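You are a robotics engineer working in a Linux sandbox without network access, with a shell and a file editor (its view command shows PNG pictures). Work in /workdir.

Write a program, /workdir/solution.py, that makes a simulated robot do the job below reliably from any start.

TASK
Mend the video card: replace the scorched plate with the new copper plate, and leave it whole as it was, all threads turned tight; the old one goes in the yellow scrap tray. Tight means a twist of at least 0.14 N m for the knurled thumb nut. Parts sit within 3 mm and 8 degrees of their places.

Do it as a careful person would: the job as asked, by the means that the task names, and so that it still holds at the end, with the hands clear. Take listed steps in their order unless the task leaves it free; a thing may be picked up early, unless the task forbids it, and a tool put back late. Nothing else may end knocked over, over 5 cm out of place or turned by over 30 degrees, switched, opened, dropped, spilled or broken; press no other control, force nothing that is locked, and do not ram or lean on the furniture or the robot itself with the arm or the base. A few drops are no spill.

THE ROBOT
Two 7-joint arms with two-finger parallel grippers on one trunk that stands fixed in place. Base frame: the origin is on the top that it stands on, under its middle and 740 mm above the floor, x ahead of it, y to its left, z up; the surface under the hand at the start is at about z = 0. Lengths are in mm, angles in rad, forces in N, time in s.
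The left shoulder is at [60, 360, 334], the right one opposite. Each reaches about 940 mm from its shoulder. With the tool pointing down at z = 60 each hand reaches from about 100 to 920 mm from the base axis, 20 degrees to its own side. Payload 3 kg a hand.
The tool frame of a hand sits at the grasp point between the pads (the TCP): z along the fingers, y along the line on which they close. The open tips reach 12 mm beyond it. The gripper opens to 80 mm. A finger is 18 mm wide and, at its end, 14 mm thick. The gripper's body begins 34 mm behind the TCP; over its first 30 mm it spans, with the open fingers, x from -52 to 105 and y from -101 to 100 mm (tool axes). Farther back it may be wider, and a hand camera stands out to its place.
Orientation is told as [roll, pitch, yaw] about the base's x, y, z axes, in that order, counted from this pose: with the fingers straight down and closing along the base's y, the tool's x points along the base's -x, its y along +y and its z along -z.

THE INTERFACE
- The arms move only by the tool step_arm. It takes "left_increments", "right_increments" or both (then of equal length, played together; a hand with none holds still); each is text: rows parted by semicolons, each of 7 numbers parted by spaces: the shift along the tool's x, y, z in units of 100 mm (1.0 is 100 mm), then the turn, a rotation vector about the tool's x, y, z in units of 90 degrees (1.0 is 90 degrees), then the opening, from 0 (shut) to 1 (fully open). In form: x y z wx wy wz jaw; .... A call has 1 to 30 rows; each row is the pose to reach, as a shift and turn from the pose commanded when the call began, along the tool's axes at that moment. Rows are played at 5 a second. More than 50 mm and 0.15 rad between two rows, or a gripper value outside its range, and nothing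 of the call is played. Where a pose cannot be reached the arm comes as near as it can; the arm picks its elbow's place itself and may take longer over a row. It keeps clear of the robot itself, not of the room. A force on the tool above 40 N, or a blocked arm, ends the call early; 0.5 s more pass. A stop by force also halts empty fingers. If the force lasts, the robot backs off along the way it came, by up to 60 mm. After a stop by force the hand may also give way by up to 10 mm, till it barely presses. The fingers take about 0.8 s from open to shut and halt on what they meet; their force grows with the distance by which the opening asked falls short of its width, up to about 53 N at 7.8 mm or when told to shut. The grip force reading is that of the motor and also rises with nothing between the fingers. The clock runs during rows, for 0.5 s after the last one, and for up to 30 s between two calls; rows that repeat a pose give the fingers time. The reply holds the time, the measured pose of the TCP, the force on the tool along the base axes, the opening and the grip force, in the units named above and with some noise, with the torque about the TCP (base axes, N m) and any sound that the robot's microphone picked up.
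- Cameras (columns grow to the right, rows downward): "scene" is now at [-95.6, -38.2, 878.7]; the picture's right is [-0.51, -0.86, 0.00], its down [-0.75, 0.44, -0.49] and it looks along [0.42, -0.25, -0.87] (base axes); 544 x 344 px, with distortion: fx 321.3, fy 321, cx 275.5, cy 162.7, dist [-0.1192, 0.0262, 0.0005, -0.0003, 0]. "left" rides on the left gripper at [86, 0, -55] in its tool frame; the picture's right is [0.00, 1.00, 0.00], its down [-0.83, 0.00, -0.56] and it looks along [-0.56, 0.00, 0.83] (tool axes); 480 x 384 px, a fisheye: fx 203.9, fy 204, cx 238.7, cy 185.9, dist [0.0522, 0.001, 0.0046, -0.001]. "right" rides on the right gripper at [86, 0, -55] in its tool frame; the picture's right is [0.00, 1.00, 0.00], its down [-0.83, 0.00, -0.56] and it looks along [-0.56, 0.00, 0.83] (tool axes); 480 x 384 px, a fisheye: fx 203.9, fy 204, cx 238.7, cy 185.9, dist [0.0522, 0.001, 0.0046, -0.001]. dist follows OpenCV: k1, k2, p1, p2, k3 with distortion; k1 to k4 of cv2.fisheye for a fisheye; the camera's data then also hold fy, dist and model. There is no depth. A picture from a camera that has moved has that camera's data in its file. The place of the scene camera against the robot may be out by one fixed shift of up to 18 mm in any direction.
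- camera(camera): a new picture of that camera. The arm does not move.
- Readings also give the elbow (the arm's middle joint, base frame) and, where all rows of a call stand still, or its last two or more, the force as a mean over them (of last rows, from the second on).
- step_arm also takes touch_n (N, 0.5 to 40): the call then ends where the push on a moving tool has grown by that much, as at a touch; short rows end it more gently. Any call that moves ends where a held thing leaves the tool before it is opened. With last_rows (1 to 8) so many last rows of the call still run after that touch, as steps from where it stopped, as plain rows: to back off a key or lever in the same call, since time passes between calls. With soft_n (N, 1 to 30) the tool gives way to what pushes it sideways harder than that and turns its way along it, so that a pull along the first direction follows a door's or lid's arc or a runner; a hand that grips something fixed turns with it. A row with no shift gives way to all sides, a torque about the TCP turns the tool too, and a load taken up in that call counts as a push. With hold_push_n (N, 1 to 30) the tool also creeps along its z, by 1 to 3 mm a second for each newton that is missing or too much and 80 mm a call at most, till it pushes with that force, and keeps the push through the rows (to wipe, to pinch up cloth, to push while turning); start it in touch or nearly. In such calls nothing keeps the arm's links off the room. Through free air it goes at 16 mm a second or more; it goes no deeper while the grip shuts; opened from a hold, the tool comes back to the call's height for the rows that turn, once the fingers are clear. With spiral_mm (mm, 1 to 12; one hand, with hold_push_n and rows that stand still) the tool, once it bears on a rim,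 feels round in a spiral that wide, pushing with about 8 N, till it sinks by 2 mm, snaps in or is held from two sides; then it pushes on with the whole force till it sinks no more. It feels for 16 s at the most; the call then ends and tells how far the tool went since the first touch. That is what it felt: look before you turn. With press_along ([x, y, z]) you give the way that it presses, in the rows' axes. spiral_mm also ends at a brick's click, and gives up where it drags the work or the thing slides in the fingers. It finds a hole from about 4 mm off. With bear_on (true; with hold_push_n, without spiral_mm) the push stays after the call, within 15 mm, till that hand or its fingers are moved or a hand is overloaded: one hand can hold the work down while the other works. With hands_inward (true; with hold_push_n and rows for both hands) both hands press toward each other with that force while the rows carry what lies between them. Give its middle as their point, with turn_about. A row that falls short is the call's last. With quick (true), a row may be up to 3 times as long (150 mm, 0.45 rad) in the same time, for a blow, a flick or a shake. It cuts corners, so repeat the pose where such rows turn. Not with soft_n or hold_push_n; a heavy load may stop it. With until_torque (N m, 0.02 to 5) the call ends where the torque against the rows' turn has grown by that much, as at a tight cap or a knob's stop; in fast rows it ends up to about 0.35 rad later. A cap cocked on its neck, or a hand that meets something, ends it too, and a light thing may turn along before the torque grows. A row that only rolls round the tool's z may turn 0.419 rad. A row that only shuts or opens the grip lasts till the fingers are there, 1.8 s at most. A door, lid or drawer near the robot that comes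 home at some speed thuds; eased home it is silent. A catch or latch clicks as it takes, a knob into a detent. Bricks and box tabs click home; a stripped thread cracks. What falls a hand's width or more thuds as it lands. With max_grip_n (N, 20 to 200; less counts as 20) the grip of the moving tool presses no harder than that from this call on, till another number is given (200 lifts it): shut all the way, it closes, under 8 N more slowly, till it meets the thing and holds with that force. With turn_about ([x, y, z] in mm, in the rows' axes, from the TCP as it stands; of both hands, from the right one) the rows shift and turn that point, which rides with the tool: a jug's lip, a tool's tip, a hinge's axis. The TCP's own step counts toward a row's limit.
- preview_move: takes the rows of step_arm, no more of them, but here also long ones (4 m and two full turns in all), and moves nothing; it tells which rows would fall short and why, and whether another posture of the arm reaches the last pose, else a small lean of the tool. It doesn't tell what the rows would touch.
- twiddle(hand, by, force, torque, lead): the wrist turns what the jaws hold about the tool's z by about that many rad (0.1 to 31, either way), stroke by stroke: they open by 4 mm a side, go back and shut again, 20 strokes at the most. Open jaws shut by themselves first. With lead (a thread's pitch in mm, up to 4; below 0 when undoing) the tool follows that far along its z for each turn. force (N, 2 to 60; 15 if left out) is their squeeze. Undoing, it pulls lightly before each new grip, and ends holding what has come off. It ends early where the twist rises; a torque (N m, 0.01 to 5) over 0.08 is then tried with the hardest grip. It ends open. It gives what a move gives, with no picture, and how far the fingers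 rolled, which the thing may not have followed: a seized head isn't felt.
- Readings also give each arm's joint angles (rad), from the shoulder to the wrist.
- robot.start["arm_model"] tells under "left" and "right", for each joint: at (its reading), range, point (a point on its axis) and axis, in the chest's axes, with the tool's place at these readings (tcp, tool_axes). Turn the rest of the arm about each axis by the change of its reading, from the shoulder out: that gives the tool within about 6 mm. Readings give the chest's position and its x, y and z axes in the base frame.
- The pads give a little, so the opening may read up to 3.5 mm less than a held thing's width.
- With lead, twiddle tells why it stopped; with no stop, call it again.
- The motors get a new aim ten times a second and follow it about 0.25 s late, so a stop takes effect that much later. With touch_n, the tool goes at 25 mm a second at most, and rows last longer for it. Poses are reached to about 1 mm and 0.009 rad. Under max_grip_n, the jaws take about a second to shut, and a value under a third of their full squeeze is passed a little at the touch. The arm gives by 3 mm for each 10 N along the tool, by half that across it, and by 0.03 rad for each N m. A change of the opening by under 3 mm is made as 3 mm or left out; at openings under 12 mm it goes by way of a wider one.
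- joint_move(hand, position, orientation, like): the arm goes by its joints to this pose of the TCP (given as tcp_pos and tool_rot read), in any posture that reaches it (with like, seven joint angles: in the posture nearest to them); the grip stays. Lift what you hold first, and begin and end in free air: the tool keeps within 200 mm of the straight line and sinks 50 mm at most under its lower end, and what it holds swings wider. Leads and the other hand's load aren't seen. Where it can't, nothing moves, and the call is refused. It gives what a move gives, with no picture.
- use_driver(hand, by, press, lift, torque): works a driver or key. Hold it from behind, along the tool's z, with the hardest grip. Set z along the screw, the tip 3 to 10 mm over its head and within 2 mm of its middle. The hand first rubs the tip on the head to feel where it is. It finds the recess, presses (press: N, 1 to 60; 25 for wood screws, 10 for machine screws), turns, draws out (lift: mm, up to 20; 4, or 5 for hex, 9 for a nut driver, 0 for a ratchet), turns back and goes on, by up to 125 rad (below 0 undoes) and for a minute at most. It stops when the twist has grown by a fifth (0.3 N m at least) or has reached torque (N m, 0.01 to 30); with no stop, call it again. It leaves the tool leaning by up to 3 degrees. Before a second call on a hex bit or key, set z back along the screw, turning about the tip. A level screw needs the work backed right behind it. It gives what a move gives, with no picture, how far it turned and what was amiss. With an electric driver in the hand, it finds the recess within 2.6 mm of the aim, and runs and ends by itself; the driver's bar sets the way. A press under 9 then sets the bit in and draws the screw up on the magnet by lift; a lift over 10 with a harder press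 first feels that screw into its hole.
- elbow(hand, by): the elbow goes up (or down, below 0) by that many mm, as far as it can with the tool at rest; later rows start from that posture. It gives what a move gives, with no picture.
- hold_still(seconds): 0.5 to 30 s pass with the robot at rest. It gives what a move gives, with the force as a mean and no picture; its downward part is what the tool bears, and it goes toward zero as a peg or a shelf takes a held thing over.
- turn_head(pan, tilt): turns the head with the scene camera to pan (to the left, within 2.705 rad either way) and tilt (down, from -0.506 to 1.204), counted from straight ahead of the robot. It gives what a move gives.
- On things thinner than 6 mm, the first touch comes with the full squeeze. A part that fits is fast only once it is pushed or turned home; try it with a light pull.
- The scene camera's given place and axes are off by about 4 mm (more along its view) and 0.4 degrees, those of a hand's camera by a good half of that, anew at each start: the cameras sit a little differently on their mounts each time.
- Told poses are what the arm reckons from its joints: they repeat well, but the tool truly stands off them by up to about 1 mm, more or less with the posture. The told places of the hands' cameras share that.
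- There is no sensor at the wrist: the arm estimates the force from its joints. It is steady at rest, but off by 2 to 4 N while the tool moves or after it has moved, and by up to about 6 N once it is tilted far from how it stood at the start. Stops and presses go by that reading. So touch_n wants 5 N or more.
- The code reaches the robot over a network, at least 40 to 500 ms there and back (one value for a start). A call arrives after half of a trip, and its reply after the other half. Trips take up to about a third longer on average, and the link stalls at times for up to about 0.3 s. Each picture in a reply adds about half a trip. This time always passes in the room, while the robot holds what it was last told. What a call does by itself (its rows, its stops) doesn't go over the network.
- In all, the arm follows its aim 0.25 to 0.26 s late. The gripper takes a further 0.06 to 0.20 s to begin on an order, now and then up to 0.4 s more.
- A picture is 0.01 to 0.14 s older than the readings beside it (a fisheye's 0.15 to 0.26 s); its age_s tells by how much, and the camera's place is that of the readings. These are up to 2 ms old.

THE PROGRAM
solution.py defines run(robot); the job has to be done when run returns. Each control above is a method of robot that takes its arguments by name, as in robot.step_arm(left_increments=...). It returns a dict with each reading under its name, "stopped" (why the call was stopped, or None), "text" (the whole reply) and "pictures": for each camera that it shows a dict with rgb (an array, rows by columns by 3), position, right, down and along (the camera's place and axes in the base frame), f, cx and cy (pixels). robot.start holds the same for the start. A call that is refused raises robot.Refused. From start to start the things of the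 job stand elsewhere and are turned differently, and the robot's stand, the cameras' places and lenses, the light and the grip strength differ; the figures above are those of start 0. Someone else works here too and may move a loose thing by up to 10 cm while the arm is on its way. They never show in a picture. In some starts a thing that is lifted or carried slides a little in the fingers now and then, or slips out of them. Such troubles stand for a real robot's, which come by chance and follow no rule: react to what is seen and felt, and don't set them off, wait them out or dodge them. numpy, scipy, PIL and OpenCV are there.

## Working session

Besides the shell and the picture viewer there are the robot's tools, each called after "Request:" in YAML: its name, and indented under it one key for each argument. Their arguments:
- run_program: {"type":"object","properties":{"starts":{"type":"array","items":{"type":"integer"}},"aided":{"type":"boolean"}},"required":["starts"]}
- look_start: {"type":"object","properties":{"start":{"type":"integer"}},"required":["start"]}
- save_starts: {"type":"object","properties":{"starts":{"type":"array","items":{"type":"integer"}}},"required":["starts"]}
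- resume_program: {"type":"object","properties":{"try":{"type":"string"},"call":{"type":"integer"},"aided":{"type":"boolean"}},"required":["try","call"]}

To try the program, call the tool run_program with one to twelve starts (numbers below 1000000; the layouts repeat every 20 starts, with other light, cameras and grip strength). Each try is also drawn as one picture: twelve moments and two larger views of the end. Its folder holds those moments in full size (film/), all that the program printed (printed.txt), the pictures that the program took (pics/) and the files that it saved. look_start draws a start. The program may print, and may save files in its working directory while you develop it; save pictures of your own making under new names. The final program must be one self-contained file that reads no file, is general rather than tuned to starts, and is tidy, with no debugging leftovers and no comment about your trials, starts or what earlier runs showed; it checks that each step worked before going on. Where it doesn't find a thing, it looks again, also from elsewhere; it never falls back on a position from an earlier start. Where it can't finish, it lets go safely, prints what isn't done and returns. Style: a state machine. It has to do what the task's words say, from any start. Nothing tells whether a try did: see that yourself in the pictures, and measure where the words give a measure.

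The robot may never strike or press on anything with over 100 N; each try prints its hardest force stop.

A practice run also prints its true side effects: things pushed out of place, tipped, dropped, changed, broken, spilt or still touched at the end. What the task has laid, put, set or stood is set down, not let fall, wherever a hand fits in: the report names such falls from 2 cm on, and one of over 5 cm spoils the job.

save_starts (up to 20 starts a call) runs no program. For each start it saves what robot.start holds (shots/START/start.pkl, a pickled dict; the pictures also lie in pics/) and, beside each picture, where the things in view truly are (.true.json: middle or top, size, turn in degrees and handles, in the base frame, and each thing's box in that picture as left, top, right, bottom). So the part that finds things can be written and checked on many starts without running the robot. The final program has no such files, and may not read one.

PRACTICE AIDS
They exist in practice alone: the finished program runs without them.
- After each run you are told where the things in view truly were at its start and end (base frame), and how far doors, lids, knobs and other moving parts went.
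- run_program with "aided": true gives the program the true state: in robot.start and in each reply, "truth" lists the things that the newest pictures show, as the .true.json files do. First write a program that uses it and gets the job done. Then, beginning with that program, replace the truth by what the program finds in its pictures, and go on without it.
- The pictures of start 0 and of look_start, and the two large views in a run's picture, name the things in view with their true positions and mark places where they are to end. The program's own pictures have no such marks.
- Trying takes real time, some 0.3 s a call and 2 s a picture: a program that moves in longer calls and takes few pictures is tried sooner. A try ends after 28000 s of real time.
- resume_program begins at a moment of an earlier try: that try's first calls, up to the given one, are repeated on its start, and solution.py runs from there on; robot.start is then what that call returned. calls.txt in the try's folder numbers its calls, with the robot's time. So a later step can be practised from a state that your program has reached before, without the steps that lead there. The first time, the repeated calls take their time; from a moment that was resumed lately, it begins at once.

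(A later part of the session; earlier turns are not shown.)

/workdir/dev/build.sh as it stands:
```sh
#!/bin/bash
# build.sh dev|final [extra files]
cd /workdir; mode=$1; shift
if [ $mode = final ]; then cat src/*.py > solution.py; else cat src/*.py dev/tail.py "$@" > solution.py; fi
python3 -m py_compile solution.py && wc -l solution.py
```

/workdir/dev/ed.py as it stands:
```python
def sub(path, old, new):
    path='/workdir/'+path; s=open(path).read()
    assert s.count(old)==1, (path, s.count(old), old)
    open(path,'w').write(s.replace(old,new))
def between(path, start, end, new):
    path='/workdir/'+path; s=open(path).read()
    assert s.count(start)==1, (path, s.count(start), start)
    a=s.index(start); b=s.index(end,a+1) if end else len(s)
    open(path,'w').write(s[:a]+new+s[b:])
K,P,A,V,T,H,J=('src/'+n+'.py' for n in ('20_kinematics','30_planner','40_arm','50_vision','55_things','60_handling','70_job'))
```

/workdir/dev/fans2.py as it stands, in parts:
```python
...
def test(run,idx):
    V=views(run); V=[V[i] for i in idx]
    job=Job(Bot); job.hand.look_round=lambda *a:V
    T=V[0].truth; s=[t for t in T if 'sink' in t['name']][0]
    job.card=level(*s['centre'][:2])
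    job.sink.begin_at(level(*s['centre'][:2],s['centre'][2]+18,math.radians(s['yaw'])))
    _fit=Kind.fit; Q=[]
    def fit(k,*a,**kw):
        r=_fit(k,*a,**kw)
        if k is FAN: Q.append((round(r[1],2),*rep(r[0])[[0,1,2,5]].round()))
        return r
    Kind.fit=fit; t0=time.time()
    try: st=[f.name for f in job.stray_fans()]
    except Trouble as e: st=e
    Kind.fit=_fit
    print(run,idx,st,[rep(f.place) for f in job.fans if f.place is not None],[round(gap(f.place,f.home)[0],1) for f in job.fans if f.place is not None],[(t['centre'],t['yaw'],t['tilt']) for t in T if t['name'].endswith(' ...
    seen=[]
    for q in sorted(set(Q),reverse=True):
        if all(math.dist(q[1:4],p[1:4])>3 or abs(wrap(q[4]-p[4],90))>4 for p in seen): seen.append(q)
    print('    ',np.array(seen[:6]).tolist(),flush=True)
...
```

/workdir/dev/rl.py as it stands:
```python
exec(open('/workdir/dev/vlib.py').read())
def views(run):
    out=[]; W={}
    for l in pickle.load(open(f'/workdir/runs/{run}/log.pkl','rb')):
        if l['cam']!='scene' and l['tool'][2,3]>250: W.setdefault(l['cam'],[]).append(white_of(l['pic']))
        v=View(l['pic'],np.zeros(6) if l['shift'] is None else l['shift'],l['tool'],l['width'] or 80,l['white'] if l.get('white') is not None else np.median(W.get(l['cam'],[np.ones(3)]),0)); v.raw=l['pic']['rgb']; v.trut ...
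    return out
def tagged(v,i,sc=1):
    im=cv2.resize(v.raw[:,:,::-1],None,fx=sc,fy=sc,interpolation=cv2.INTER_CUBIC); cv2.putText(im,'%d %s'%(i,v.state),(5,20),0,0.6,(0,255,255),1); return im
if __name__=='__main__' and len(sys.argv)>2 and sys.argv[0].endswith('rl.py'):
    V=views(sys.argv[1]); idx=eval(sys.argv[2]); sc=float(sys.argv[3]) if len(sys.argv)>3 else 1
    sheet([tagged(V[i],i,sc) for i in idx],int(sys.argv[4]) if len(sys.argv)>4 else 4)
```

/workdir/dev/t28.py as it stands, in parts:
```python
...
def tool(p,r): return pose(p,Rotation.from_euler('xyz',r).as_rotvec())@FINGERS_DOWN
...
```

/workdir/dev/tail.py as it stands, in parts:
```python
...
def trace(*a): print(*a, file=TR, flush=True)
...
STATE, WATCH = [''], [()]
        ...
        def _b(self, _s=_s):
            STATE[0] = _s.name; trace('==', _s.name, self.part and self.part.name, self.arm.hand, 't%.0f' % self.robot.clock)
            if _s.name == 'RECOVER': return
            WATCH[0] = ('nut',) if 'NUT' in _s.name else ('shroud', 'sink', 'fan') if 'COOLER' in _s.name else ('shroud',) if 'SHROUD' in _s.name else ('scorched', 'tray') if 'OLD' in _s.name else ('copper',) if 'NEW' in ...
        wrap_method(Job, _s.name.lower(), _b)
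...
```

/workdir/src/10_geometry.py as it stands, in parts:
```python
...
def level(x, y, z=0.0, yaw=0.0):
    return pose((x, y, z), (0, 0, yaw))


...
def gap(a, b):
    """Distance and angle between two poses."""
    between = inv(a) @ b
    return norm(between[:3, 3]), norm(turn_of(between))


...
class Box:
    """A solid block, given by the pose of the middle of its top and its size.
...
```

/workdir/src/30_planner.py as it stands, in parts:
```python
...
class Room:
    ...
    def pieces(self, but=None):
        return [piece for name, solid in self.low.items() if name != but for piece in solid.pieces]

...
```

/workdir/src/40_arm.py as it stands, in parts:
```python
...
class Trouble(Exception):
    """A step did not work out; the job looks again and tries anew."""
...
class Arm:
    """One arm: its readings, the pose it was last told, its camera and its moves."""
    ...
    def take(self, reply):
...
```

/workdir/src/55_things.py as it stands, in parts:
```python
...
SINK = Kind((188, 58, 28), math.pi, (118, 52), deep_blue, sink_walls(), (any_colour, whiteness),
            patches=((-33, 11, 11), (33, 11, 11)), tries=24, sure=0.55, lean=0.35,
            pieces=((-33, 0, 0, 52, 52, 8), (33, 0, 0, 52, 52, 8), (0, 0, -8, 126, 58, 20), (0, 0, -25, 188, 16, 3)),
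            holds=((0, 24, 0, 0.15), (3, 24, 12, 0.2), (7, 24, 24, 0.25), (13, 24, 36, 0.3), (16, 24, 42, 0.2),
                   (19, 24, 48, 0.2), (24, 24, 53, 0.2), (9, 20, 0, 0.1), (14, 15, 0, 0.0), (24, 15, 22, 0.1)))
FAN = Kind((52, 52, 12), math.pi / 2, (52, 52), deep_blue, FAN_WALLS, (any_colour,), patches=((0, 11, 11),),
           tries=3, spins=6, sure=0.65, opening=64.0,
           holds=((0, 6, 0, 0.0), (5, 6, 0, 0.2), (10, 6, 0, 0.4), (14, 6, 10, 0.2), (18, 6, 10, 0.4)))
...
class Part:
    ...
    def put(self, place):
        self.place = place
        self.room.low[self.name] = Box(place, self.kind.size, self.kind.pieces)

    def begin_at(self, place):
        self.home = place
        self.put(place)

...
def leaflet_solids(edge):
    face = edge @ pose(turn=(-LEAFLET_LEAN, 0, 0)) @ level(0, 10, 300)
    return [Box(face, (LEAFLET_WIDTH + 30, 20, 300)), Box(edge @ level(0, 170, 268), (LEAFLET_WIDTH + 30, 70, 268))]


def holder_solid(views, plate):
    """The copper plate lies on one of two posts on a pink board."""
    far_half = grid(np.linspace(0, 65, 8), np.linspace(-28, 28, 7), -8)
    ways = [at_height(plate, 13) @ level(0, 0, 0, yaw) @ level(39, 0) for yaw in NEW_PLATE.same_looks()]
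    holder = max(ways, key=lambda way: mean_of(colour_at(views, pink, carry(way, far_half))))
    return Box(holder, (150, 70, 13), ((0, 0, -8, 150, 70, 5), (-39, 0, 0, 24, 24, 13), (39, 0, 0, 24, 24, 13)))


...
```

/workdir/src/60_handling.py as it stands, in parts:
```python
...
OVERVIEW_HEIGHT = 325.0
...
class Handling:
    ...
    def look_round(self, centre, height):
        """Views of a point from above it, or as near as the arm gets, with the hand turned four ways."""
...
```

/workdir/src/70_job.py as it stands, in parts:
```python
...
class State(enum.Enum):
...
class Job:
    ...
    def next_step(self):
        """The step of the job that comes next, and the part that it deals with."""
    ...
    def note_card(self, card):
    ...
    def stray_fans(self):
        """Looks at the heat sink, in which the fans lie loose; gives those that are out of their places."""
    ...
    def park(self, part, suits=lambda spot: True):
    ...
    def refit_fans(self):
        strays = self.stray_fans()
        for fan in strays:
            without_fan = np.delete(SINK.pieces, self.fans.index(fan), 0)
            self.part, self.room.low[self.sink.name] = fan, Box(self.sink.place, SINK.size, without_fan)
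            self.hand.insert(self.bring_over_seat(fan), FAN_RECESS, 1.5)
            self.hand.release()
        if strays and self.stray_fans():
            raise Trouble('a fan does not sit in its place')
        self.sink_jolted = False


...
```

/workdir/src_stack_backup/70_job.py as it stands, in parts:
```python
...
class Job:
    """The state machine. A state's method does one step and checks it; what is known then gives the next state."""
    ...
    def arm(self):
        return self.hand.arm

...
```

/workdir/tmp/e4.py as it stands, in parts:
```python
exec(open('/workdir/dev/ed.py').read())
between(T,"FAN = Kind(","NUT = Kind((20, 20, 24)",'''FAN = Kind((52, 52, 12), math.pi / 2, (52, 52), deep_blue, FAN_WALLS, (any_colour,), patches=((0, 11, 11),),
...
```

```bash
cd /workdir; export OMP_NUM_THREADS=1; sed -i "s/    job.card=level(\*s\['centre'\]\[:2\])/    job.card=level(*s['centre'][:2]); job.room.low['x']=Box(level(*s['centre'][:2],s['centre'][2]-10),(9,9,9)) if s['centre'][2]>12 else Box(level(900,0,9),(9,9,9))/" dev/fans2.py; (python3 dev/fans2.py 039_start118:[29,30,31,32] 040_start122:[32,33] 031_start19:[36,37,38,39] 031_start8:[34,35,36,37] 031_start5:[23,24,25,26] 031_start4:[20,21,22,23] 031_start0:[22,23,24,25] > tmp/a.txt 2>&1 &) ; python3 dev/fans2.py 046_start131:[20,21,22,23] 046_start131:[35,36,37,38] 046_start131:[20,22] 034_start7:[31,32,33,34]; sleep 45; cat tmp/a.txt
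```

```text
046_start131 [20, 21, 22, 23] ['second fan'] [array([ 334.72, -349.01,   28.  ,    0.  ,    0.  ,  -87.34]), array([ 345.34, -420.57,   31.87,    0.  ,    0.  ,  -88.12])] [np.float64(0.2), np.float64(10.4)] [([335.0, -350.0, 22.0], -88.0, 0), ([346.0, -421.0, 26.0], -88.0, 0)] 54s
     [[0.84, 345.0, -421.0, 32.0, 92.0], [0.84, 335.0, -349.0, 28.0, 93.0], [0.65, 335.0, -349.0, 28.0, 10.0], [0.6, 345.0, -421.0, 32.0, 85.0], [0.6, 345.0, -421.0, 31.0, 9.0], [0.6, 335.0, -349.0, 27.0, 86.0]]
046_start131 [35, 36, 37, 38] ['second fan'] [array([ 330.22, -347.61,   28.  ,   -0.  ,   -0.  ,  -91.54]), array([ 228.11, -104.22,   25.43,  -17.66,  -20.37,  -59.1 ])] [np.float64(0.2), np.float64(325.1)] [([331.0, -349.0, 22.0], -92.0, 0), ([361.0, -420.0, 26.0], -92.0, 71)] 102s
     [[0.83, 330.0, -348.0, 28.0, -2.0], [0.8, 228.0, -104.0, 25.0, 29.0], [0.76, 223.0, -95.0, 23.0, 44.0], [0.76, 212.0, -80.0, 13.0, 52.0], [0.73, 232.0, -103.0, 23.0, 33.0], [0.71, 228.0, -101.0, 24.0, 52.0]]
046_start131 [20, 22] ['second fan'] [array([ 334.78, -349.  ,   28.  ,    0.  ,    0.  ,  -87.35]), array([ 345.45, -420.54,   31.95,    0.  ,    0.  ,  -88.11])] [np.float64(0.1), np.float64(10.3)] [([335.0, -350.0, 22.0], -88.0, 0), ([346.0, -421.0, 26.0], -88.0, 0)] 26s
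     [[0.85, 345.0, -421.0, 32.0, 92.0], [0.83, 335.0, -349.0, 28.0, 93.0], [0.65, 345.0, -423.0, 28.0, 92.0], [0.64, 345.0, -421.0, 31.0, 99.0], [0.64, 334.0, -347.0, 24.0, 93.0], [0.62, 346.0, -421.0, 32.0, 85.0]]
034_start7 [31, 32, 33, 34] [] [array([225.34, 100.55,  46.37, -11.19,  11.11, -89.19]), array([225.64,  34.37,  46.4 , -11.2 ,  11.1 , -89.31])] [np.float64(0.1), np.float64(0.1)] [([224.0, 101.0, 40.0], -90.0, 14), ([224.0, 34.0, 40.0], -90.0, 14)] 65s
     [[0.86, 226.0, 34.0, 46.0, 90.0], [0.79, 225.0, 101.0, 46.0, -89.0], [0.56, 225.0, 34.0, 42.0, 91.0], [0.51, 225.0, 33.0, 43.0, 12.0], [0.48, 225.0, 101.0, 45.0, 85.0], [0.47, 224.0, 33.0, 42.0, 75.0]]
039_start118 [29, 30, 31, 32] [] [array([141.31, -75.65,  28.  ,   0.  ,   0.  , -30.14]), array([ 198.37, -108.74,   28.  ,    0.  ,    0.  ,  -30.21])] [np.float64(0.1), np.float64(0.1)] [([141.0, -74.0, 22.0], -30.0, 0), ([198.0, -107.0, 22.0], -30.0, 0)] 27s
     [[0.87, 198.0, -109.0, 28.0, 60.0], [0.87, 141.0, -76.0, 28.0, 60.0], [0.63, 198.0, -109.0, 28.0, 143.0], [0.63, 198.0, -109.0, 28.0, 67.0], [0.62, 141.0, -76.0, 28.0, 67.0], [0.61, 141.0, -76.0, 28.0, 53.0]]
040_start122 [32, 33] [] [array([294.33, -40.42,  28.  ,   0.  ,   0.  , -30.16]), array([351.67, -73.62,  28.  ,   0.  ,   0.  , -29.95])] [np.float64(0.1), np.float64(0.3)] [([293.0, -39.0, 22.0], -30.0, 0), ([350.0, -72.0, 22.0], -30.0, 0)] 18s
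     [[0.88, 294.0, -40.0, 28.0, 60.0], [0.76, 352.0, -74.0, 28.0, -30.0], [0.67, 293.0, -39.0, 24.0, 60.0], [0.6, 293.0, -39.0, 24.0, 144.0], [0.59, 294.0, -40.0, 28.0, 143.0], [0.59, 294.0, -40.0, 28.0, 67.0]]
031_start19 [36, 37, 38, 39] [] [array([329.66,   3.82,  28.  ,   0.  ,   0.  , -89.75]), array([329.73, -62.31,  28.  ,   0.  ,   0.  , -89.84])] [np.float64(0.1), np.float64(0.1)] [([330.0, 2.0, 22.0], -90.0, 0), ([330.0, -64.0, 22.0], -90.0, 0)] 29s
     [[0.9, 330.0, 4.0, 28.0, 0.0], [0.85, 330.0, -62.0, 28.0, 90.0], [0.66, 330.0, 4.0, 27.0, 83.0], [0.64, 330.0, 4.0, 28.0, 7.0], [0.58, 330.0, 6.0, 24.0, 90.0], [0.58, 330.0, -62.0, 27.0, 97.0]]
031_start8 [34, 35, 36, 37] [] [array([276.16,  94.54,  28.  ,  -0.  ,  -0.  , -91.35]), array([274.53,  28.12,  28.  ,  -0.  ,  -0.  , -91.44])] [np.float64(0.2), np.float64(0.3)] [([276.0, 94.0, 22.0], -91.0, 0), ([274.0, 28.0, 22.0], -91.0, 0)] 25s
     [[0.95, 275.0, 28.0, 27.0, 89.0], [0.86, 276.0, 95.0, 28.0, 89.0], [0.7, 275.0, 28.0, 27.0, 82.0], [0.67, 276.0, 95.0, 28.0, 6.0], [0.66, 276.0, 95.0, 27.0, 82.0], [0.66, 275.0, 28.0, 27.0, 95.0]]
031_start5 [23, 24, 25, 26] [] [array([309.29,  50.31,  28.  ,   0.  ,   0.  , -89.05]), array([310.26, -15.53,  28.  ,   0.  ,   0.  , -89.12])] [np.float64(0.2), np.float64(0.2)] [([310.0, 50.0, 22.0], -89.0, 0), ([311.0, -15.0, 22.0], -89.0, 0)] 24s
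     [[0.91, 309.0, 50.0, 28.0, 91.0], [0.82, 310.0, -16.0, 28.0, 91.0], [0.64, 309.0, 50.0, 27.0, 84.0], [0.63, 309.0, 50.0, 28.0, 8.0], [0.61, 309.0, 50.0, 27.0, 71.0], [0.58, 310.0, -16.0, 27.0, 98.0]]
031_start4 [20, 21, 22, 23] [] [array([ 280.8 ,  217.72,   48.  ,   -0.  ,   -0.  , -134.68]), array([ 234.32,  170.75,   48.  ,   -0.  ,   -0.  , -134.71])] [np.float64(0.0), np.float64(0.1)] [([282.0, 218.0, 42.0], -135.0, 0), ([235.0, 171.0, 42.0], -135.0, 0)] 48s
     [[0.81, 234.0, 171.0, 48.0, 45.0], [0.8, 281.0, 218.0, 48.0, 45.0], [0.58, 281.0, 218.0, 48.0, 52.0], [0.58, 234.0, 171.0, 48.0, 128.0], [0.57, 234.0, 171.0, 48.0, 52.0], [0.55, 281.0, 218.0, 48.0, 128.0]]
031_start0 [22, 23, 24, 25] [] [array([ 319.67, -249.81,   34.81,  -12.92,   12.93,  -89.31]), array([ 319.56, -315.72,   34.84,  -12.93,   12.92,  -89.42])] [np.float64(0.1), np.float64(0.1)] [([318.0, -249.0, 29.0], -90.0, 16), ([318.0, -315.0, 29.0], -90.0, 16)] 42s
     [[0.83, 320.0, -250.0, 35.0, 89.0], [0.78, 320.0, -316.0, 35.0, -89.0], [0.54, 319.0, -250.0, 34.0, 84.0], [0.52, 319.0, -316.0, 33.0, 85.0], [0.51, 317.0, -248.0, 31.0, 85.0], [0.49, 319.0, -250.0, 34.0, 4.0]]
```

```bash
cd /workdir; sed -n '1,57p' runs/046_start131/trace.txt | grep -v "joint_move\|rows" | cut -c1-200; sed -n '135,146p;218,226p;248,286p' runs/046_start131/trace.txt | cut -c1-230
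```

```text
== SURVEY None right t0
   #2 picture 0 
  plans 116 0.0s [-0.59 -1.31  0.5   2.93  0.48  1.5  -0.49] slack 14.1
   #12 picture 1 
   #16 picture 2 
   #20 picture 3 
   #25 picture 4 
  calibrated [ 244.91 -379.44   52.     -0.     -0.     90.16] [ 0.44  1.25  0.71 -0.44  0.24  0.16]
  fit TRAY 4 [ 368.19 -667.36   24.     -0.     -0.      0.42] q0.74 moved [  1.28 -11.25  -0.    -0.    -0.     0.42]
  fit TRAY 4 [ 368.76 -715.42   24.     -0.     -0.      0.95] q0.21 moved [ 1.85 18.69 -0.   -0.   -0.    0.95]
  fit NEW_PLATE 4 [ 141.86 -541.18   19.      0.     -0.     18.6 ] q0.90 moved [-3.05 -1.74 -0.    0.   -0.   18.6 ]
  leaflet [ 527.55 -331.52    0.      0.     -0.    -78.38]
  ease right -3.5 0.5s
  ease left -36.2 0.2s
  plans 176 0.1s [-1.77 -0.23  1.51  2.77 -2.6  -0.45 -0.33] slack 18.2
   #38 picture 5 
   #41 picture 6 
   #45 picture 7 
   #48 picture 8 
  calibrated [ 244.73 -379.26   52.      0.     -0.    -89.9 ] [-0.22  0.99  0.17 -1.97  1.5   1.59]
== PARK_NUT first nut right t214
  plans 178 3.8s [-1.71  0.38  1.33  2.66  2.75 -0.5  -1.61] slack 7.7
  plans 87 5.5s [-1.79  0.41  1.34  2.68  2.77 -0.51 -1.69] slack 5.3
  plans 40 1.1s [-1.73  0.24  1.46  2.85  2.38 -0.36  0.58] slack 9.0
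   #123 t229 r rows13  [364.1, -543.8, 53.7] [0.004, -0.002, 3.013] F [-1.1, -0.2, -1.2] Mz -0.1 w 18.6 [-1.18  0.59  0.83  2.38  2.2  -0.54  0.55]  
   #124 t231 r rows9 {'touch_n': 6} [363.9, -544.0, 26.2] [0.004, 0.0, 3.011] F [-0.1, 0.2, 0.2] Mz -0.06 w 18.6 [-1.09  0.63  0.73  2.38  2.12 -0.48  0.64]  
   #125 t233 r rows16 {'touch_n': 6} [364.4, -544.1, 15.7] [0.004, 0.0, 3.013] F [-0.9, -0.7, 0.5] Mz -0.02 w 18.6 [-1.05  0.64  0.69  2.38  2.09 -0.46  0.67]  stopped in row 9 (right hand): the force on the tool changed by as muc
   #126 t235 r rows3  [364.3, -544.2, 15.7] [0.004, 0.0, 3.013] F [-1.1, -0.8, 0.3] Mz -0.01 w 38.6 [-1.05  0.64  0.69  2.38  2.09 -0.46  0.67]  
   #127 t238 r rows12  [365.0, -544.5, 114.9] [0.004, 0.0, 3.013] F [-1.2, -0.5, -0.7] Mz -0.22 w 38.6 [-1.08  0.37  0.65  2.31  2.71 -0.57  0.04]  
   #128 picture 11 nut [245.0, -294.0, 64.0] y-90.0 t0; nut [364.0, -544.0, 12.0] y-75.0 t0
  fit NUT 1 [ 363.39 -543.62   24.      0.      0.      0.13] q1.00 moved [-1.01  0.45  0.    0.    0.   -0.  ]
== UNDO_NUT second nut right t238
== PARK_NUT second nut right t455
  plans 7 0.6s [-0.53  0.35  1.17  2.77  2.38 -0.56  0.45] slack 9.0
   #198 t460 r rows21  [259.8, -574.0, 56.3] [0.002, -0.199, -2.747] F [-0.4, 0.4, -0.1] Mz -0.1 w 18.6 [-1.14  0.47  0.64  2.54  2.2  -0.55 -0.04]  
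   #199 t463 r rows9 {'touch_n': 6} [259.8, -574.1, 26.8] [0.0, -0.199, -2.747] F [0.4, 1.3, 0.7] Mz -0.04 w 18.6 [-1.03  0.54  0.54  2.54  2.08 -0.49  0.09]  
   #200 t465 r rows16 {'touch_n': 6} [260.4, -573.8, 17.8] [0.002, -0.199, -2.747] F [0.6, -0.4, 1.5] Mz -0.05 w 18.6 [-1.    0.56  0.5   2.54  2.05 -0.47  0.13]  stopped in row 9 (right hand): the force on the tool changed by as 
   #201 t466 r rows3  [260.4, -573.8, 17.8] [0.002, -0.199, -2.747] F [0.2, -0.3, 0.9] Mz -0.05 w 38.6 [-1.    0.56  0.5   2.54  2.05 -0.47  0.13]  
   #202 t469 r rows12  [260.1, -574.6, 115.2] [0.0, -0.199, -2.747] F [0.0, -0.7, -2.0] Mz -0.08 w 38.6 [-0.79  0.25  0.19  2.47  2.74 -0.57 -0.64]  
   #203 picture 14 nut [260.0, -574.0, 12.0] y-45.0 t0; nut [364.0, -544.0, 12.0] y-75.0 t0
  fit NUT 1 [ 259.5  -572.86   24.     -0.      0.    -29.87] q1.00 moved [-1.24  0.37  0.   -0.    0.   -0.  ]
   #221 t504 r rows24 {'touch_n': 6} [229.5, -150.8, 31.7] [0.002, 0.248, -0.52] F [0.0, -0.2, -0.2] Mz -0.06 w 57.4 [-0.12  0.62  0.98  2.59  2.28 -0.35 -0.99]  stopped in row 9 (right hand): the force on the tool changed by as m
   #222 t505 r rows3  [229.5, -150.9, 31.6] [0.002, 0.248, -0.522] F [0.4, -0.1, -0.4] Mz -0.04 w 80.0 [-0.12  0.62  0.98  2.59  2.28 -0.35 -0.99]  
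   #223 t508 r rows10  [229.6, -150.3, 115.2] [0.002, 0.248, -0.522] F [0.0, -0.1, -0.6] Mz -0.08 w 80.0 [-0.5   0.6   1.4   2.6   2.48 -0.58 -1.15]  
   #224 picture 17 sink [246.0, -380.0, 30.0] y-90.0 t0; fan [245.0, -347.0, 42.0] y-90.0 t0; fan [246.0, -413.0, 42.0] y-90.0 t0; shroud [184.0, -125.0, 15.0] y-30.0 t0
  fit SHROUD 1 [ 184.16 -123.77   29.      0.      0.    -30.14] q1.00 moved [-0.52  0.9   0.    0.    0.   -0.32]
== PARK_COOLER heat sink right t508
  plans 177 2.8s [-1.71  0.38  1.33  2.66  2.75 -0.5  -1.61] slack 7.7
   #225 t512 r joint_move  [296.4, -140.2, 134.9] [0.14, 0.29, -0.81] F [-1.2, -0.5, -0.1] Mz -0.12 w 80.0 [-0.72  0.57  1.47  2.53  2.53 -0.49 -1.09] dev 0.05 
   #226 t514 r joint_move  [374.0, -151.2, 162.1] [0.278, 0.346, -1.089] F [-1.3, -1.6, 0.6] Mz -0.29 w 80.0 [-0.94  0.54  1.53  2.46  2.57 -0.39 -1.  ] dev 0.11 
   #227 t515 r joint_move  [363.4, -320.0, 130.9] [0.152, 0.237, -1.33] F [-0.1, -0.4, 1.2] Mz 0.03 w 80.0 [-1.34  0.46  1.44  2.57  2.66 -0.44 -1.3 ] dev 0.06 
   #228 t516 r joint_move  [281.2, -440.0, 114.5] [0.002, 0.199, -1.571] F [0.5, 0.3, 0.3] Mz 0.05 w 80.0 [-1.72  0.39  1.34  2.67  2.73 -0.5  -1.58] dev 0.02 
   #230 t518 r rows4  [255.0, -430.7, 84.0] [-0.002, 0.197, -1.571] F [-0.2, -1.5, 1.2] Mz 0.01 w 80.0 [-1.62  0.39  1.25  2.76  2.61 -0.38 -1.45]  
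   #231 picture 18 sink [246.0, -380.0, 30.0] y-90.0 t0; fan [245.0, -347.0, 42.0] y-90.0 t0; fan [246.0, -413.0, 42.0] y-90.0 t0; shroud [184.0, -125.0, 15.0] y-30.0 t0
  fit SINK 1 [ 245.15 -379.31   48.      0.     -0.    -89.64] q0.87 moved [ 0.22  0.45  0.    0.   -0.    0.27]
   #232 t519 r rows1  [245.7, -427.2, 71.7] [0.0, 0.199, -1.564] F [1.0, -0.1, 0.6] Mz 0.07 w 80.0 [-1.55  0.39  1.18  2.79  2.57 -0.33 -1.42]  
   #233 t522 r rows13 {'touch_n': 7} [245.3, -426.9, 37.9] [-0.002, 0.197, -1.562] F [-0.2, -0.1, 0.8] Mz -0.07 w 80.0 [-1.25  0.42  0.9   2.79  2.43 -0.22 -1.25]  
   #234 t523 r rows3  [245.5, -427.9, 37.4] [-0.002, 0.197, -1.562] F [0.3, 0.7, 1.8] Mz 0.03 w 80.0 [-1.25  0.42  0.9   2.78  2.42 -0.22 -1.25]  
   #235 t524 r rows3  [246.0, -426.9, 37.3] [0.005, 0.204, -1.571] F [-0.3, -0.7, 1.0] Mz -0.1 w 80.0 [-1.27  0.42  0.91  2.79  2.43 -0.21 -1.25]  
   #236 t525 r rows3  [245.0, -427.6, 37.6] [-0.001, 0.197, -1.562] F [-0.5, -1.9, 0.9] Mz -0.03 w 80.0 [-1.25  0.42  0.9   2.79  2.42 -0.22 -1.24]  
   #237 t527 r rows3  [245.8, -426.7, 37.1] [-0.001, 0.197, -1.562] F [-1.3, -1.1, 1.2] Mz 0.01 w 80.0 [-1.25  0.42  0.9   2.79  2.42 -0.22 -1.24]  
   #238 t528 r rows3  [244.9, -427.5, 37.9] [0.005, 0.203, -1.564] F [0.4, -0.7, 1.3] Mz -0.05 w 80.0 [-1.28  0.42  0.92  2.79  2.42 -0.22 -1.25]  
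   #239 t530 r rows3 {'max_grip_n': 20} [244.8, -427.5, 37.9] [0.004, 0.203, -1.564] F [0.1, -0.6, 1.4] Mz -0.04 w 57.7 [-1.27  0.42  0.92  2.79  2.42 -0.22 -1.25]  
   #240 t531 r rows3 {'max_grip_n': 200} [244.8, -427.5, 37.9] [0.002, 0.202, -1.564] F [0.6, -0.8, 1.3] Mz -0.05 w 57.7 [-1.27  0.42  0.92  2.79  2.42 -0.22 -1.25]  
   #241 t534 r rows13 {'touch_n': 14, 'max_grip_n': 200} [244.9, -427.3, 94.9] [0.004, 0.199, -1.564] F [0.1, -0.4, -2.8] Mz -0.01 w 57.7 [-1.78  0.39  1.4   2.79  2.63 -0.4  -1.47]  
   #242 picture 19 sink [245.0, -380.0, 87.0] y-90.0 t0; fan [245.0, -346.0, 99.0] y-90.0 t0; fan [245.0, -412.0, 99.0] y-90.0 t0; shroud [184.0, -125.0, 15.0] y-30.0 t0
  fit SINK 1 [ 244.41 -379.14  105.45    0.32   -0.14  -90.16] q0.86 moved [ 0.06 -0.16  0.59  0.07  0.28 -0.5 ]
  slide 1.06 [ 49.23   0.    -0.23   0.   168.43   0.  ]
  plans 4 0.3s [-1.78  0.39  1.4   2.79  2.63 -0.4  -1.47] slack 8.7
   #244 t538 r rows11  [349.8, -426.6, 55.3] [0.0, 0.199, -1.569] F [0.2, -0.8, 0.3] Mz -0.11 w 5.8 [-1.19  0.59  0.98  2.5   2.42 -0.45 -1.17]  stopped in row 11 (right hand): the held thing left the tool; the commanded pose is n
PRINT Trouble at "take the shroud and the heat sink off": the heat sink slipped out of the fingers.
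== RECOVER heat sink right t538
   #245 t540 r rows3  [349.7, -426.8, 55.2] [0.0, 0.199, -1.569] F [0.5, -1.0, 0.3] Mz -0.12 w 65.8 [-1.19  0.59  0.98  2.5   2.42 -0.45 -1.17]  
   #246 t541 r rows3  [349.6, -426.2, 115.5] [0.0, 0.197, -1.571] F [-0.3, -0.6, 0.4] Mz -0.19 w 65.8 [-1.41  0.5   1.21  2.49  2.62 -0.57 -1.35]  
  plans 60 0.0s [-1.08 -0.61  1.24  2.87  0.93  0.73  0.87] slack 24.8
   #247 t543 r joint_move  [417.9, -501.1, 146.8] [0.34, -0.117, -1.714] F [0.1, -1.3, -1.0] Mz -0.09 w 65.8 [-1.37  0.14  1.26  2.59  2.12 -0.29 -0.64] dev 0.02 
   #248 t545 r joint_move  [470.3, -493.0, 195.1] [0.518, -0.145, -1.73] F [0.2, -1.6, -0.7] Mz -0.1 w 65.8 [-1.27 -0.19  1.25  2.71  1.58 -0.03  0.12] dev 0.05 
   #249 t546 r joint_move  [457.5, -464.4, 201.3] [0.395, -0.208, -1.808] F [0.4, 0.1, -0.2] Mz 0.12 w 65.8 [-1.26 -0.57  1.33  2.82  1.07  0.27  0.87] dev 0.03 
   #250 t548 r joint_move  [389.9, -378.2, 150.2] [-0.002, -0.003, -1.571] F [0.6, -0.7, -0.3] Mz -0.08 w 65.8 [-1.06 -0.57  1.21  2.88  0.89  0.71  0.9 ] dev 0.04 
   #252 t549 r rows3  [390.1, -378.3, 150.2] [-0.002, -0.003, -1.571] F [0.6, -0.6, -0.2] Mz -0.07 w 79.8 [-1.06 -0.57  1.21  2.88  0.89  0.71  0.9 ]  
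```

```bash
cd /workdir; sed -i 's/tries=3, spins=6, sure=0.65, opening=64.0,/tries=3, spins=6, sure=0.65, sure_held=0.45, opening=64.0,/' src/55_things.py; sed -i "s/('shroud', 'sink', 'fan') if 'COOLER' in _s.name/('shroud', 'sink', 'fan') if 'COOLER' in _s.name or 'FAN' in _s.name/" dev/tail.py; cat > dev/x_fan.py <<'E'

def _init(self, robot, hand, room):
    self.robot, self.hand, self.room = robot, hand, room
    self.take(robot.start); self.aim = self.tool.copy(); self.jaw = min(1.0, self.width / 80)
    self.lens_shift, self.calibrated, self.whites = np.zeros(6), False, [np.ones(3)]
Arm.__init__ = _init
def _survey(self):
    lv = lambda v, z: level(v[0], v[1], z, math.radians(v[2]))
    self.hand.arm = arm = self.arms['right']; arm.lens_shift, arm.calibrated = np.array((-0.22, 0.99, 0.17, -1.97e-3, 1.5e-3, 1.59e-3)), True
    self.room.tall = leaflet_solids(lv((527.55, -331.52, -78.38), 0) @ level(0, -96.5))
    self.tray.begin_at(lv((368.19, -667.36, 0.42), 24)); self.new_plate.begin_at(lv((141.86, -541.18, 18.6), 19)); self.note_card(lv((244.73, -379.26, -89.9), 0))
    for nut, xy in zip(self.nuts, ((364, -544), (260, -574))): nut.put(level(*xy, 24))
    self.shroud.put(lv((184.16, -123.77, -30.14), 29)); self.sink.put(lv((350, -380, -90), 66))
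    self.views = self.hand.look_round(self.card[:3, 3], OVERVIEW_HEIGHT)
    self.room.low['holder'] = holder_solid(self.views, self.new_plate.place)
    self.surveyed = True
    self.step, self.part = self.next_step(); WATCH[0] = ('sink', 'fan')
    raise Trouble('resumed')
Job.survey = _survey
_next, _refit, ROUND = Job.next_step, Job.refit_fans, [0]
def _stop(self):
    return (State.DONE, None) if self.shroud.fitted else _next(self)
def _again(self):
    _refit(self)
    if not ROUND[0]:
        ROUND[0] = 1; trace('STRESS: fan laid on the table')
        fan = self.fans[0]; self.sink_jolted = True
        self.room.low[self.sink.name] = Box(self.sink.place, SINK.size, SINK.pieces[1:])
        self.park(fan, lambda spot: 0.4 < gap(spot, fan.home)[1] < 0.6)
Job.next_step, Job.refit_fans = _stop, _again
MOST_TROUBLES_IN_A_STEP = 3
E
dev/build.sh dev dev/x_fan.py
```

```text
2496 solution.py
```

Request:
resume_program:
  try: "046_start131"
  call: 246
  aided: true

```text
start 131: the program ran to its end; ended at 1680 s after 587 calls; force stops 0; side effects: none; picture: runs/047_start131/film.png
truly, at the start (base frame, mm): copper plate middle [142.0, -541.0, 16.0], turned -72.0 degrees; wide heat sink middle [245.0, -380.0, 30.0], turned -90.0 degrees; card fan middle [245.0, -347.0, 42.0], turned -90.0 degrees; card fan middle [245.0, -413.0, 42.0], turned -90.0 degrees; fan shroud middle [245.0, -380.0, 37.0], turned -90.0 degrees; knurled thumb nut middle [245.0, -294.0, 64.0], turned -90.0 degrees; knurled thumb nut middle [245.0, -466.0, 64.0], turned -90.0 degrees; yellow scrap tray top [366.0, -668.0, 4.0], turned 90.0 degrees; video card leaflet middle [530.0, -334.0, 133.0], turned -79.0 degrees; plate holder middle [154.0, -578.0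, 7.0], turned -72.0 degrees; white keycap middle [339.0, 92.0, 6.0], turned -83.0 degrees; red keycap middle [285.0, 89.0, 6.0], turned -94.0 degrees; yellow keycap middle [341.0, 141.0, 6.0], turned -84.0 degrees
truly, at the end (base frame, mm): wide heat sink middle [245.0, -381.0, 30.0], turned -90.0 degrees; card fan middle [245.0, -348.0, 42.0], turned -90.0 degrees; card fan middle [245.0, -414.0, 42.0], turned -90.0 degrees; fan shroud middle [245.0, -379.0, 38.0], turned -90.0 degrees; knurled thumb nut middle [260.0, -574.0, 12.0], turned -45.0 degrees; knurled thumb nut middle [364.0, -544.0, 12.0], turned -75.0 degrees; scorched plate middle [366.0, -668.0, 7.0], turned -90.0 degrees; yellow scrap tray top [366.0, -668.0, 4.0], turned 90.0 degrees
Trouble at "find the card, the tray and the copper plate": resumed.
Trouble at "put the scorched plate in the tray": the scorched plate slipped out of the fingers.
Trouble at "put the heat sink and the shroud back": the heat sink was held up on its way.
Trouble at "put the heat sink and the shroud back": the arm found no way.
Trouble at "put the heat sink and the shroud back": the arm found no way.
The card is mended.
end t1680 calls 587
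```

```bash
cd /workdir; grep -n "^==\|PRINT\|STRESS\|insert\|  slide" runs/047_start131/trace.txt | cut -c1-160; a=$(grep -n "was held up" runs/047_start131/trace.txt | cut -d: -f1); sed -n "$((a-25)),$((a+30))p" runs/047_start131/trace.txt | cut -c1-290
```

```text
21:PRINT Trouble at "find the card, the tray and the copper plate": resumed.
22:== RECOVER heat sink right t565
98:== REFIT_FANS scorched plate right t592
470:  slide 0.48 [  -0.09    0.      5.87 -180.     -0.      0.18]
475:  slide 0.80 [  -0.09    0.      5.87 -180.     -0.      0.18]
479:  insert True over 0.04 [-2.5   0.18  0.04 -0.81  0.51  0.85]
832:STRESS: fan laid on the table
848:  slide 0.30 [   0.11    0.      6.3    -0.   -179.89   -0.  ]
857:== REFIT_FANS scorched plate right t886
1626:  slide 0.70 [  0.16   0.     6.     0.   179.88   0.  ]
1631:  slide 1.02 [  0.16   0.     6.     0.   179.88   0.  ]
1640:  insert True over -0.20 [-2.43 -0.32 -0.2   0.92 -0.34  0.25]
2028:== SCRAP_OLD_PLATE scorched plate right t1207
2047:PRINT Trouble at "put the scorched plate in the tray": the scorched plate slipped out of the fingers.
2048:== RECOVER scorched plate right t1246
2126:== SCRAP_OLD_PLATE scorched plate right t1302
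2145:  slide 0.57 [   2.67    0.     17.26 -106.95  106.95  -34.26]
2156:== FIT_NEW_PLATE copper plate right t1339
2173:  slide 0.52 [  2.49   0.    16.65   0.   144.48   0.  ]
2178:  slide 1.24 [  2.49   0.    16.65   0.   144.48   0.  ]
2185:  insert True over 0.64 [ 0.4  -0.32  0.64  0.    0.17 -0.21]
2191:== SEAT_COOLER heat sink right t1377
2219:  slide 2.32 [ 43.24   0.    -1.22   0.   168.48   0.  ]
2223:PRINT Trouble at "put the heat sink and the shroud back": the heat sink was held up on its way.
2224:== RECOVER heat sink right t1419
2233:== SEAT_COOLER heat sink right t1438
2246:  slide 0.80 [ 37.62   0.     1.35   0.   162.7    0.  ]
2252:  slide 9.33 [ 39.38   0.     4.89   0.   158.71   0.  ]
2256:PRINT Trouble at "put the heat sink and the shroud back": the arm found no way.
2257:== RECOVER heat sink right t1460
2283:  slide 1.28 [  1.63  -0.   -10.78 179.49   0.    13.49]
2292:== SEAT_COOLER heat sink right t1512
2309:  slide 0.81 [ 37.18   0.     1.21   0.   162.7    0.  ]
2315:  slide 9.60 [ 38.87   0.     4.62   0.   158.47   0.  ]
2319:PRINT Trouble at "put the heat sink and the shroud back": the arm found no way.
2320:== RECOVER heat sink right t1542
2330:== SEAT_COOLER heat sink right t1562
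2344:  slide 0.35 [ 37.24   0.     0.87   0.   162.93   0.  ]
2350:  slide 1.57 [ 37.24   0.     0.87   0.   162.93   0.  ]
2362:  insert True over 1.02 [ 3.02  0.15  1.02 -0.17  1.32  0.46]
2367:== SEAT_COOLER shroud right t1630
2383:  slide 0.37 [ 49.35   0.    15.34   0.   165.62   0.  ]
2388:  slide 0.45 [ 49.35   0.    15.34   0.   165.62   0.  ]
2398:  insert True over 0.30 [-0.28  0.04  0.3   0.22  0.11 -0.05]
2410:PRINT The card is mended.
   #423 t1387 r joint_move  [362.2, -522.7, 138.0] [0.283, -0.175, -1.621] F [1.2, -0.3, 1.1] Mz 0.0 w 51.0 [-1.46  0.03  1.16  2.62  2.56 -0.22 -1.3 ] dev 0.03 
   #424 t1388 r joint_move  [336.4, -418.7, 114.8] [-0.002, 0.197, -1.513] F [0.2, -0.6, 0.7] Mz -0.03 w 51.0 [-1.37  0.43  1.15  2.52  2.74 -0.54 -1.51] dev 0.05 
   #426 t1390 r rows5  [336.7, -418.5, 63.8] [-0.002, 0.199, -1.515] F [0.3, -0.5, 0.8] Mz -0.11 w 80.0 [-1.17  0.53  0.96  2.52  2.54 -0.43 -1.32]  
   #427 picture 91 sink [335.0, -378.0, 10.0] y-87.0 t0; fan [333.0, -345.0, 22.0] y-87.0 t0; fan [337.0, -411.0, 22.0] y-87.0 t0; shroud [184.0, -125.0, 15.0] y-30.0 t0
  fit SINK 1 [ 334.04 -377.15   28.     -0.     -0.    -86.74] q0.88 moved [ 0.39 -0.2   0.   -0.   -0.   -0.04]
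   #428 t1391 r rows1  [336.2, -419.3, 51.4] [-0.002, 0.199, -1.515] F [0.4, -1.4, 1.0] Mz -0.1 w 80.0 [-1.12  0.55  0.91  2.52  2.5  -0.41 -1.29]  
   #429 t1394 r rows13 {'touch_n': 7} [336.1, -419.2, 18.7] [-0.003, 0.197, -1.515] F [0.2, -1.5, 3.4] Mz 0.05 w 80.0 [-0.98  0.6   0.77  2.51  2.41 -0.33 -1.21]  stopped in row 13 (right hand): the force on the tool changed by as much as was asked; the commanded pose now lies on the row's
   #430 t1395 r rows2 {'touch_n': 7} [336.1, -419.4, 18.8] [-0.002, 0.203, -1.517] F [0.1, -0.8, 5.9] Mz 0.05 w 80.0 [-0.99  0.6   0.78  2.51  2.41 -0.33 -1.21]  
   #431 t1396 r rows3  [336.2, -419.4, 18.7] [-0.005, 0.201, -1.517] F [0.8, -0.2, 8.0] Mz -0.04 w 79.8 [-0.99  0.61  0.78  2.5   2.41 -0.34 -1.21]  
   #432 t1397 r rows3  [337.3, -418.5, 18.5] [-0.007, 0.201, -1.517] F [2.2, -0.7, 9.1] Mz -0.06 w 79.8 [-0.98  0.61  0.78  2.5   2.41 -0.34 -1.2 ]  
   #433 t1399 r rows3  [336.7, -419.0, 18.4] [-0.003, 0.198, -1.513] F [2.4, 0.9, 11.2] Mz -0.04 w 79.8 [-0.98  0.6   0.77  2.51  2.41 -0.33 -1.2 ]  
   #434 t1400 r rows3  [336.7, -419.0, 18.2] [-0.007, 0.197, -1.513] F [2.7, 0.7, 13.3] Mz -0.03 w 79.8 [-0.98  0.6   0.77  2.51  2.41 -0.34 -1.2 ]  
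   #435 t1401 r rows3  [336.7, -419.1, 18.4] [-0.004, 0.197, -1.515] F [2.3, 0.4, 14.2] Mz -0.04 w 79.8 [-0.98  0.6   0.78  2.51  2.4  -0.33 -1.2 ]  
   #436 t1403 r rows3 {'max_grip_n': 20} [330.7, -419.8, 18.0] [-0.011, 0.197, -1.52] F [-9.9, -0.6, 15.3] Mz -0.1 w 58.6 [-0.98  0.6   0.77  2.52  2.4  -0.33 -1.19]  
   #437 t1406 r rows3  [334.0, -419.7, 18.5] [-0.007, 0.199, -1.524] F [8.0, -0.4, 1.7] Mz -0.17 w 78.9 [-0.98  0.6   0.78  2.51  2.4  -0.33 -1.19]  
   #438 t1407 r rows3  [334.7, -419.2, 18.3] [-0.007, 0.201, -1.519] F [-2.1, 0.4, 12.3] Mz -0.19 w 80.0 [-0.99  0.6   0.78  2.51  2.4  -0.34 -1.19]  
   #439 t1410 r rows3 {'max_grip_n': 20} [333.0, -419.2, 18.1] [-0.007, 0.199, -1.513] F [-6.0, 1.2, 11.6] Mz -0.3 w 58.3 [-0.99  0.6   0.78  2.52  2.4  -0.34 -1.19]  
   #440 t1411 r rows3 {'max_grip_n': 200} [333.0, -419.4, 18.2] [-0.007, 0.201, -1.516] F [-5.8, 0.5, 10.8] Mz -0.36 w 58.0 [-0.99  0.6   0.78  2.52  2.4  -0.34 -1.19]  
   #441 t1413 r rows9 {'touch_n': 14, 'max_grip_n': 200} [335.2, -419.9, 54.1] [0.012, 0.201, -1.51] F [1.4, -1.2, -1.8] Mz -0.15 w 57.7 [-1.17  0.55  0.96  2.54  2.47 -0.41 -1.26]  
   #442 picture 92 sink [334.0, -378.0, 45.0] y-88.0 t2; fan [332.0, -344.0, 56.0] y-88.0 t2; fan [335.0, -410.0, 58.0] y-88.0 t2; shroud [184.0, -125.0, 15.0] y-30.0 t0
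  fit SINK 1 [ 332.9  -376.54   63.42    0.19   -1.72  -87.77] q0.84 moved [-1.3   0.35 -0.51  0.52 -1.02 -1.11]
  slide 2.32 [ 43.24   0.    -1.22   0.   168.48   0.  ]
  plans 4 0.1s [-1.17  0.55  0.96  2.54  2.47 -0.41 -1.26] slack 4.3
   #444 t1416 r rows9  [247.7, -421.6, 88.8] [0.026, 0.208, -1.555] F [1.4, -0.4, -1.4] Mz 0.03 w 57.7 [-1.74  0.38  1.36  2.8   2.64 -0.36 -1.49]  
   #445 t1419 r rows9  [247.6, -421.7, 119.7] [0.026, 0.208, -1.555] F [0.3, -0.9, -1.6] Mz -0.05 w 57.7 [-2.02  0.41  1.66  2.81  2.67 -0.47 -1.49]  
PRINT Trouble at "put the heat sink and the shroud back": the heat sink was held up on its way.
== RECOVER heat sink right t1419
  plans 8 1.7s [-2.02  0.41  1.66  2.81  2.67 -0.47 -1.49] slack 4.8
   #447 t1426 r rows23  [102.4, -733.8, 80.8] [-0.002, 0.201, 2.616] F [1.5, 0.6, -2.0] Mz -0.06 w 57.7 [-2.26  0.5   0.85  2.33  2.6  -0.4  -0.48]  
   #448 t1428 r rows9 {'touch_n': 6} [102.8, -733.6, 51.6] [-0.002, 0.201, 2.618] F [-0.5, -0.4, 0.2] Mz -0.05 w 57.7 [-2.16  0.54  0.74  2.33  2.54 -0.34 -0.42]  
   #449 t1434 r rows30 {'touch_n': 6} [102.8, -733.9, 18.9] [-0.002, 0.201, 2.618] F [0.6, -1.4, -1.1] Mz 0.07 w 57.7 [-2.04  0.59  0.62  2.32  2.48 -0.26 -0.36]  stopped in row 24 (right hand): the force on the tool changed by as much as was asked; the commanded pose now lies on the row's
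   #450 t1435 r rows3  [102.8, -733.9, 18.9] [-0.002, 0.201, 2.618] F [0.6, -1.5, 0.8] Mz 0.06 w 79.8 [-2.04  0.59  0.62  2.32  2.48 -0.26 -0.36]  
   #451 t1438 r rows12  [102.9, -733.2, 114.4] [-0.002, 0.201, 2.618] F [1.3, -0.3, 0.7] Mz -0.07 w 79.8 [-2.4   0.46  1.    2.33  2.65 -0.47 -0.53]  
   #452 picture 93 sink [139.0, -756.0, 10.0] y149.0 t0; fan [168.0, -773.0, 22.0] y149.0 t0; fan [111.0, -739.0, 22.0] y149.0 t0; shroud [184.0, -125.0, 15.0] y-30.0 t0
  fit SINK 1 [ 138.55 -754.86   28.     -0.      0.    149.06] q0.91 moved [ 0.52  0.93 -0.    0.    0.   -0.96]
== SEAT_COOLER heat sink right t1438
  plans 135 1.9s [-2.51  0.47  1.05  2.35  2.74 -0.4  -0.65] slack 3.1
   #453 t1441 r joint_move  [107.2, -736.4, 115.2] [0.0, 0.302, 2.602] F [0.3, -1.3, 0.8] Mz 0.16 w 79.8 [-2.53  0.48  1.08  2.36  2.69 -0.4  -0.6 ] dev 0.05 
   #455 t1443 r rows5  [107.6, -736.4, 64.3] [-0.002, 0.302, 2.602] F [0.9, -0.4, 1.4] Mz 0.07 w 79.8 [-2.34  0.55  0.88  2.36  2.59 -0.29 -0.51]  
   #456 picture 94 sink [139.0, -756.0, 10.0] y149.0 t0; fan [168.0, -773.0, 22.0] y149.0 t0; fan [111.0, -739.0, 22.0] y149.0 t0; shroud [184.0, -125.0, 15.0] y-30.0 t0
  fit SINK 1 [ 138.26 -755.06   28.     -0.      0.    149.12] q0.92 moved [0.14 0.32 0.   0.   0.   0.05]
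   #457 t1444 r rows1  [107.5, -736.6, 52.1] [-0.002, 0.304, 2.602] F [0.9, -1.1, 1.2] Mz 0.13 w 79.8 [-2.29  0.56  0.83  2.36  2.57 -0.27 -0.49]  
   #458 t1447 r rows13 {'touch_n': 7} [107.0, -736.5, 18.1] [-0.002, 0.302, 2.602] F [-0.2, -0.4, 0.6] Mz 0.11 w 79.8 [-2.16  0.61  0.69  2.34  2.52 -0.19 -0.45]  
   #459 t1449 r rows3 {'max_grip_n': 20} [107.0, -736.4, 18.1] [-0.002, 0.302, 2.602] F [1.1, -0.1, 1.9] Mz 0.17 w 58.0 [-2.16  0.61  0.69  2.34  2.52 -0.19 -0.45]  
   #460 t1450 r rows3 {'max_grip_n': 200} [107.1, -736.4, 18.1] [-0.002, 0.302, 2.604] F [0.5, 0.2, 5.6] Mz 0.11 w 57.7 [-2.16  0.61  0.69  2.34  2.52 -0.19 -0.45]  
   #461 t1452 r rows9 {'touch_n': 14, 'max_grip_n': 200} [107.2, -736.8, 56.2] [-0.002, 0.3, 2.602] F [1.0, 0.3, -1.2] Mz -0.1 w 57.7 [-2.31  0.56  0.85  2.36  2.55 -0.28 -0.47]  
   #462 picture 95 sink [139.0, -756.0, 48.0] y149.0 t0; fan [168.0, -773.0, 60.0] y149.0 t0; fan [111.0, -739.0, 60.0] y149.0 t0; shroud [184.0, -125.0, 15.0] y-30.0 t0
  fit SINK 1 [ 137.96 -755.34   66.49   -0.08   -0.08  149.05] q0.86 moved [ 0.43  0.1   0.46  0.04  0.15 -0.07]
  slide 0.80 [ 37.62   0.     1.35   0.   162.7    0.  ]
  plans 3 0.1s [-2.31  0.56  0.85  2.36  2.55 -0.28 -0.47] slack 3.3
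   #464 t1458 r rows23  [244.5, -415.9, 94.9] [0.0, 0.304, -1.571] F [0.5, -2.2, -0.5] Mz -0.04 w 57.7 [-1.87  0.66  1.5   2.83  2.33 -0.53 -1.16]  
   #465 picture 96 sink [244.0, -379.0, 84.0] y-90.0 t4; fan [244.0, -345.0, 93.0] y-90.0 t4; fan [244.0, -410.0, 98.0] y-90.0 t4; shroud [184.0, -125.0, 15.0] y-30.0 t0
  fit SINK 1 [ 243.81 -376.86  102.03   -2.87   -3.21  -89.93] q0.86 moved [-2.73 -0.7  -2.85  0.22 -3.98  0.04]
   #466 t1460 r rows4  [244.3, -415.9, 103.8] [-0.002, 0.304, -1.571] F [0.2, -0.9, -1.5] Mz -0.06 w 57.7 [-1.92  0.67  1.55  2.83  2.35 -0.56 -1.18]  
  slide 9.33 [ 39.38   0.     4.89   0.   158.71   0.  ]
  plans 0 0.0s
```

```bash
cd /workdir; python3 - <<'E'
exec(open('/workdir/dev/ed.py').read())
sub(J,"""        strays = self.stray_fans()
        for fan in strays:""","""        self.part = None
        strays = self.stray_fans()
        for fan in strays:""")
E
awk 'length>120' src/*.py; dev/build.sh dev; rm -rf tmp/src_048; cp -r src tmp/src_048; df -h /workdir | tail -1
```

```text
2466 solution.py
/dev/vda        252G  5.7G   76G   8% /
```

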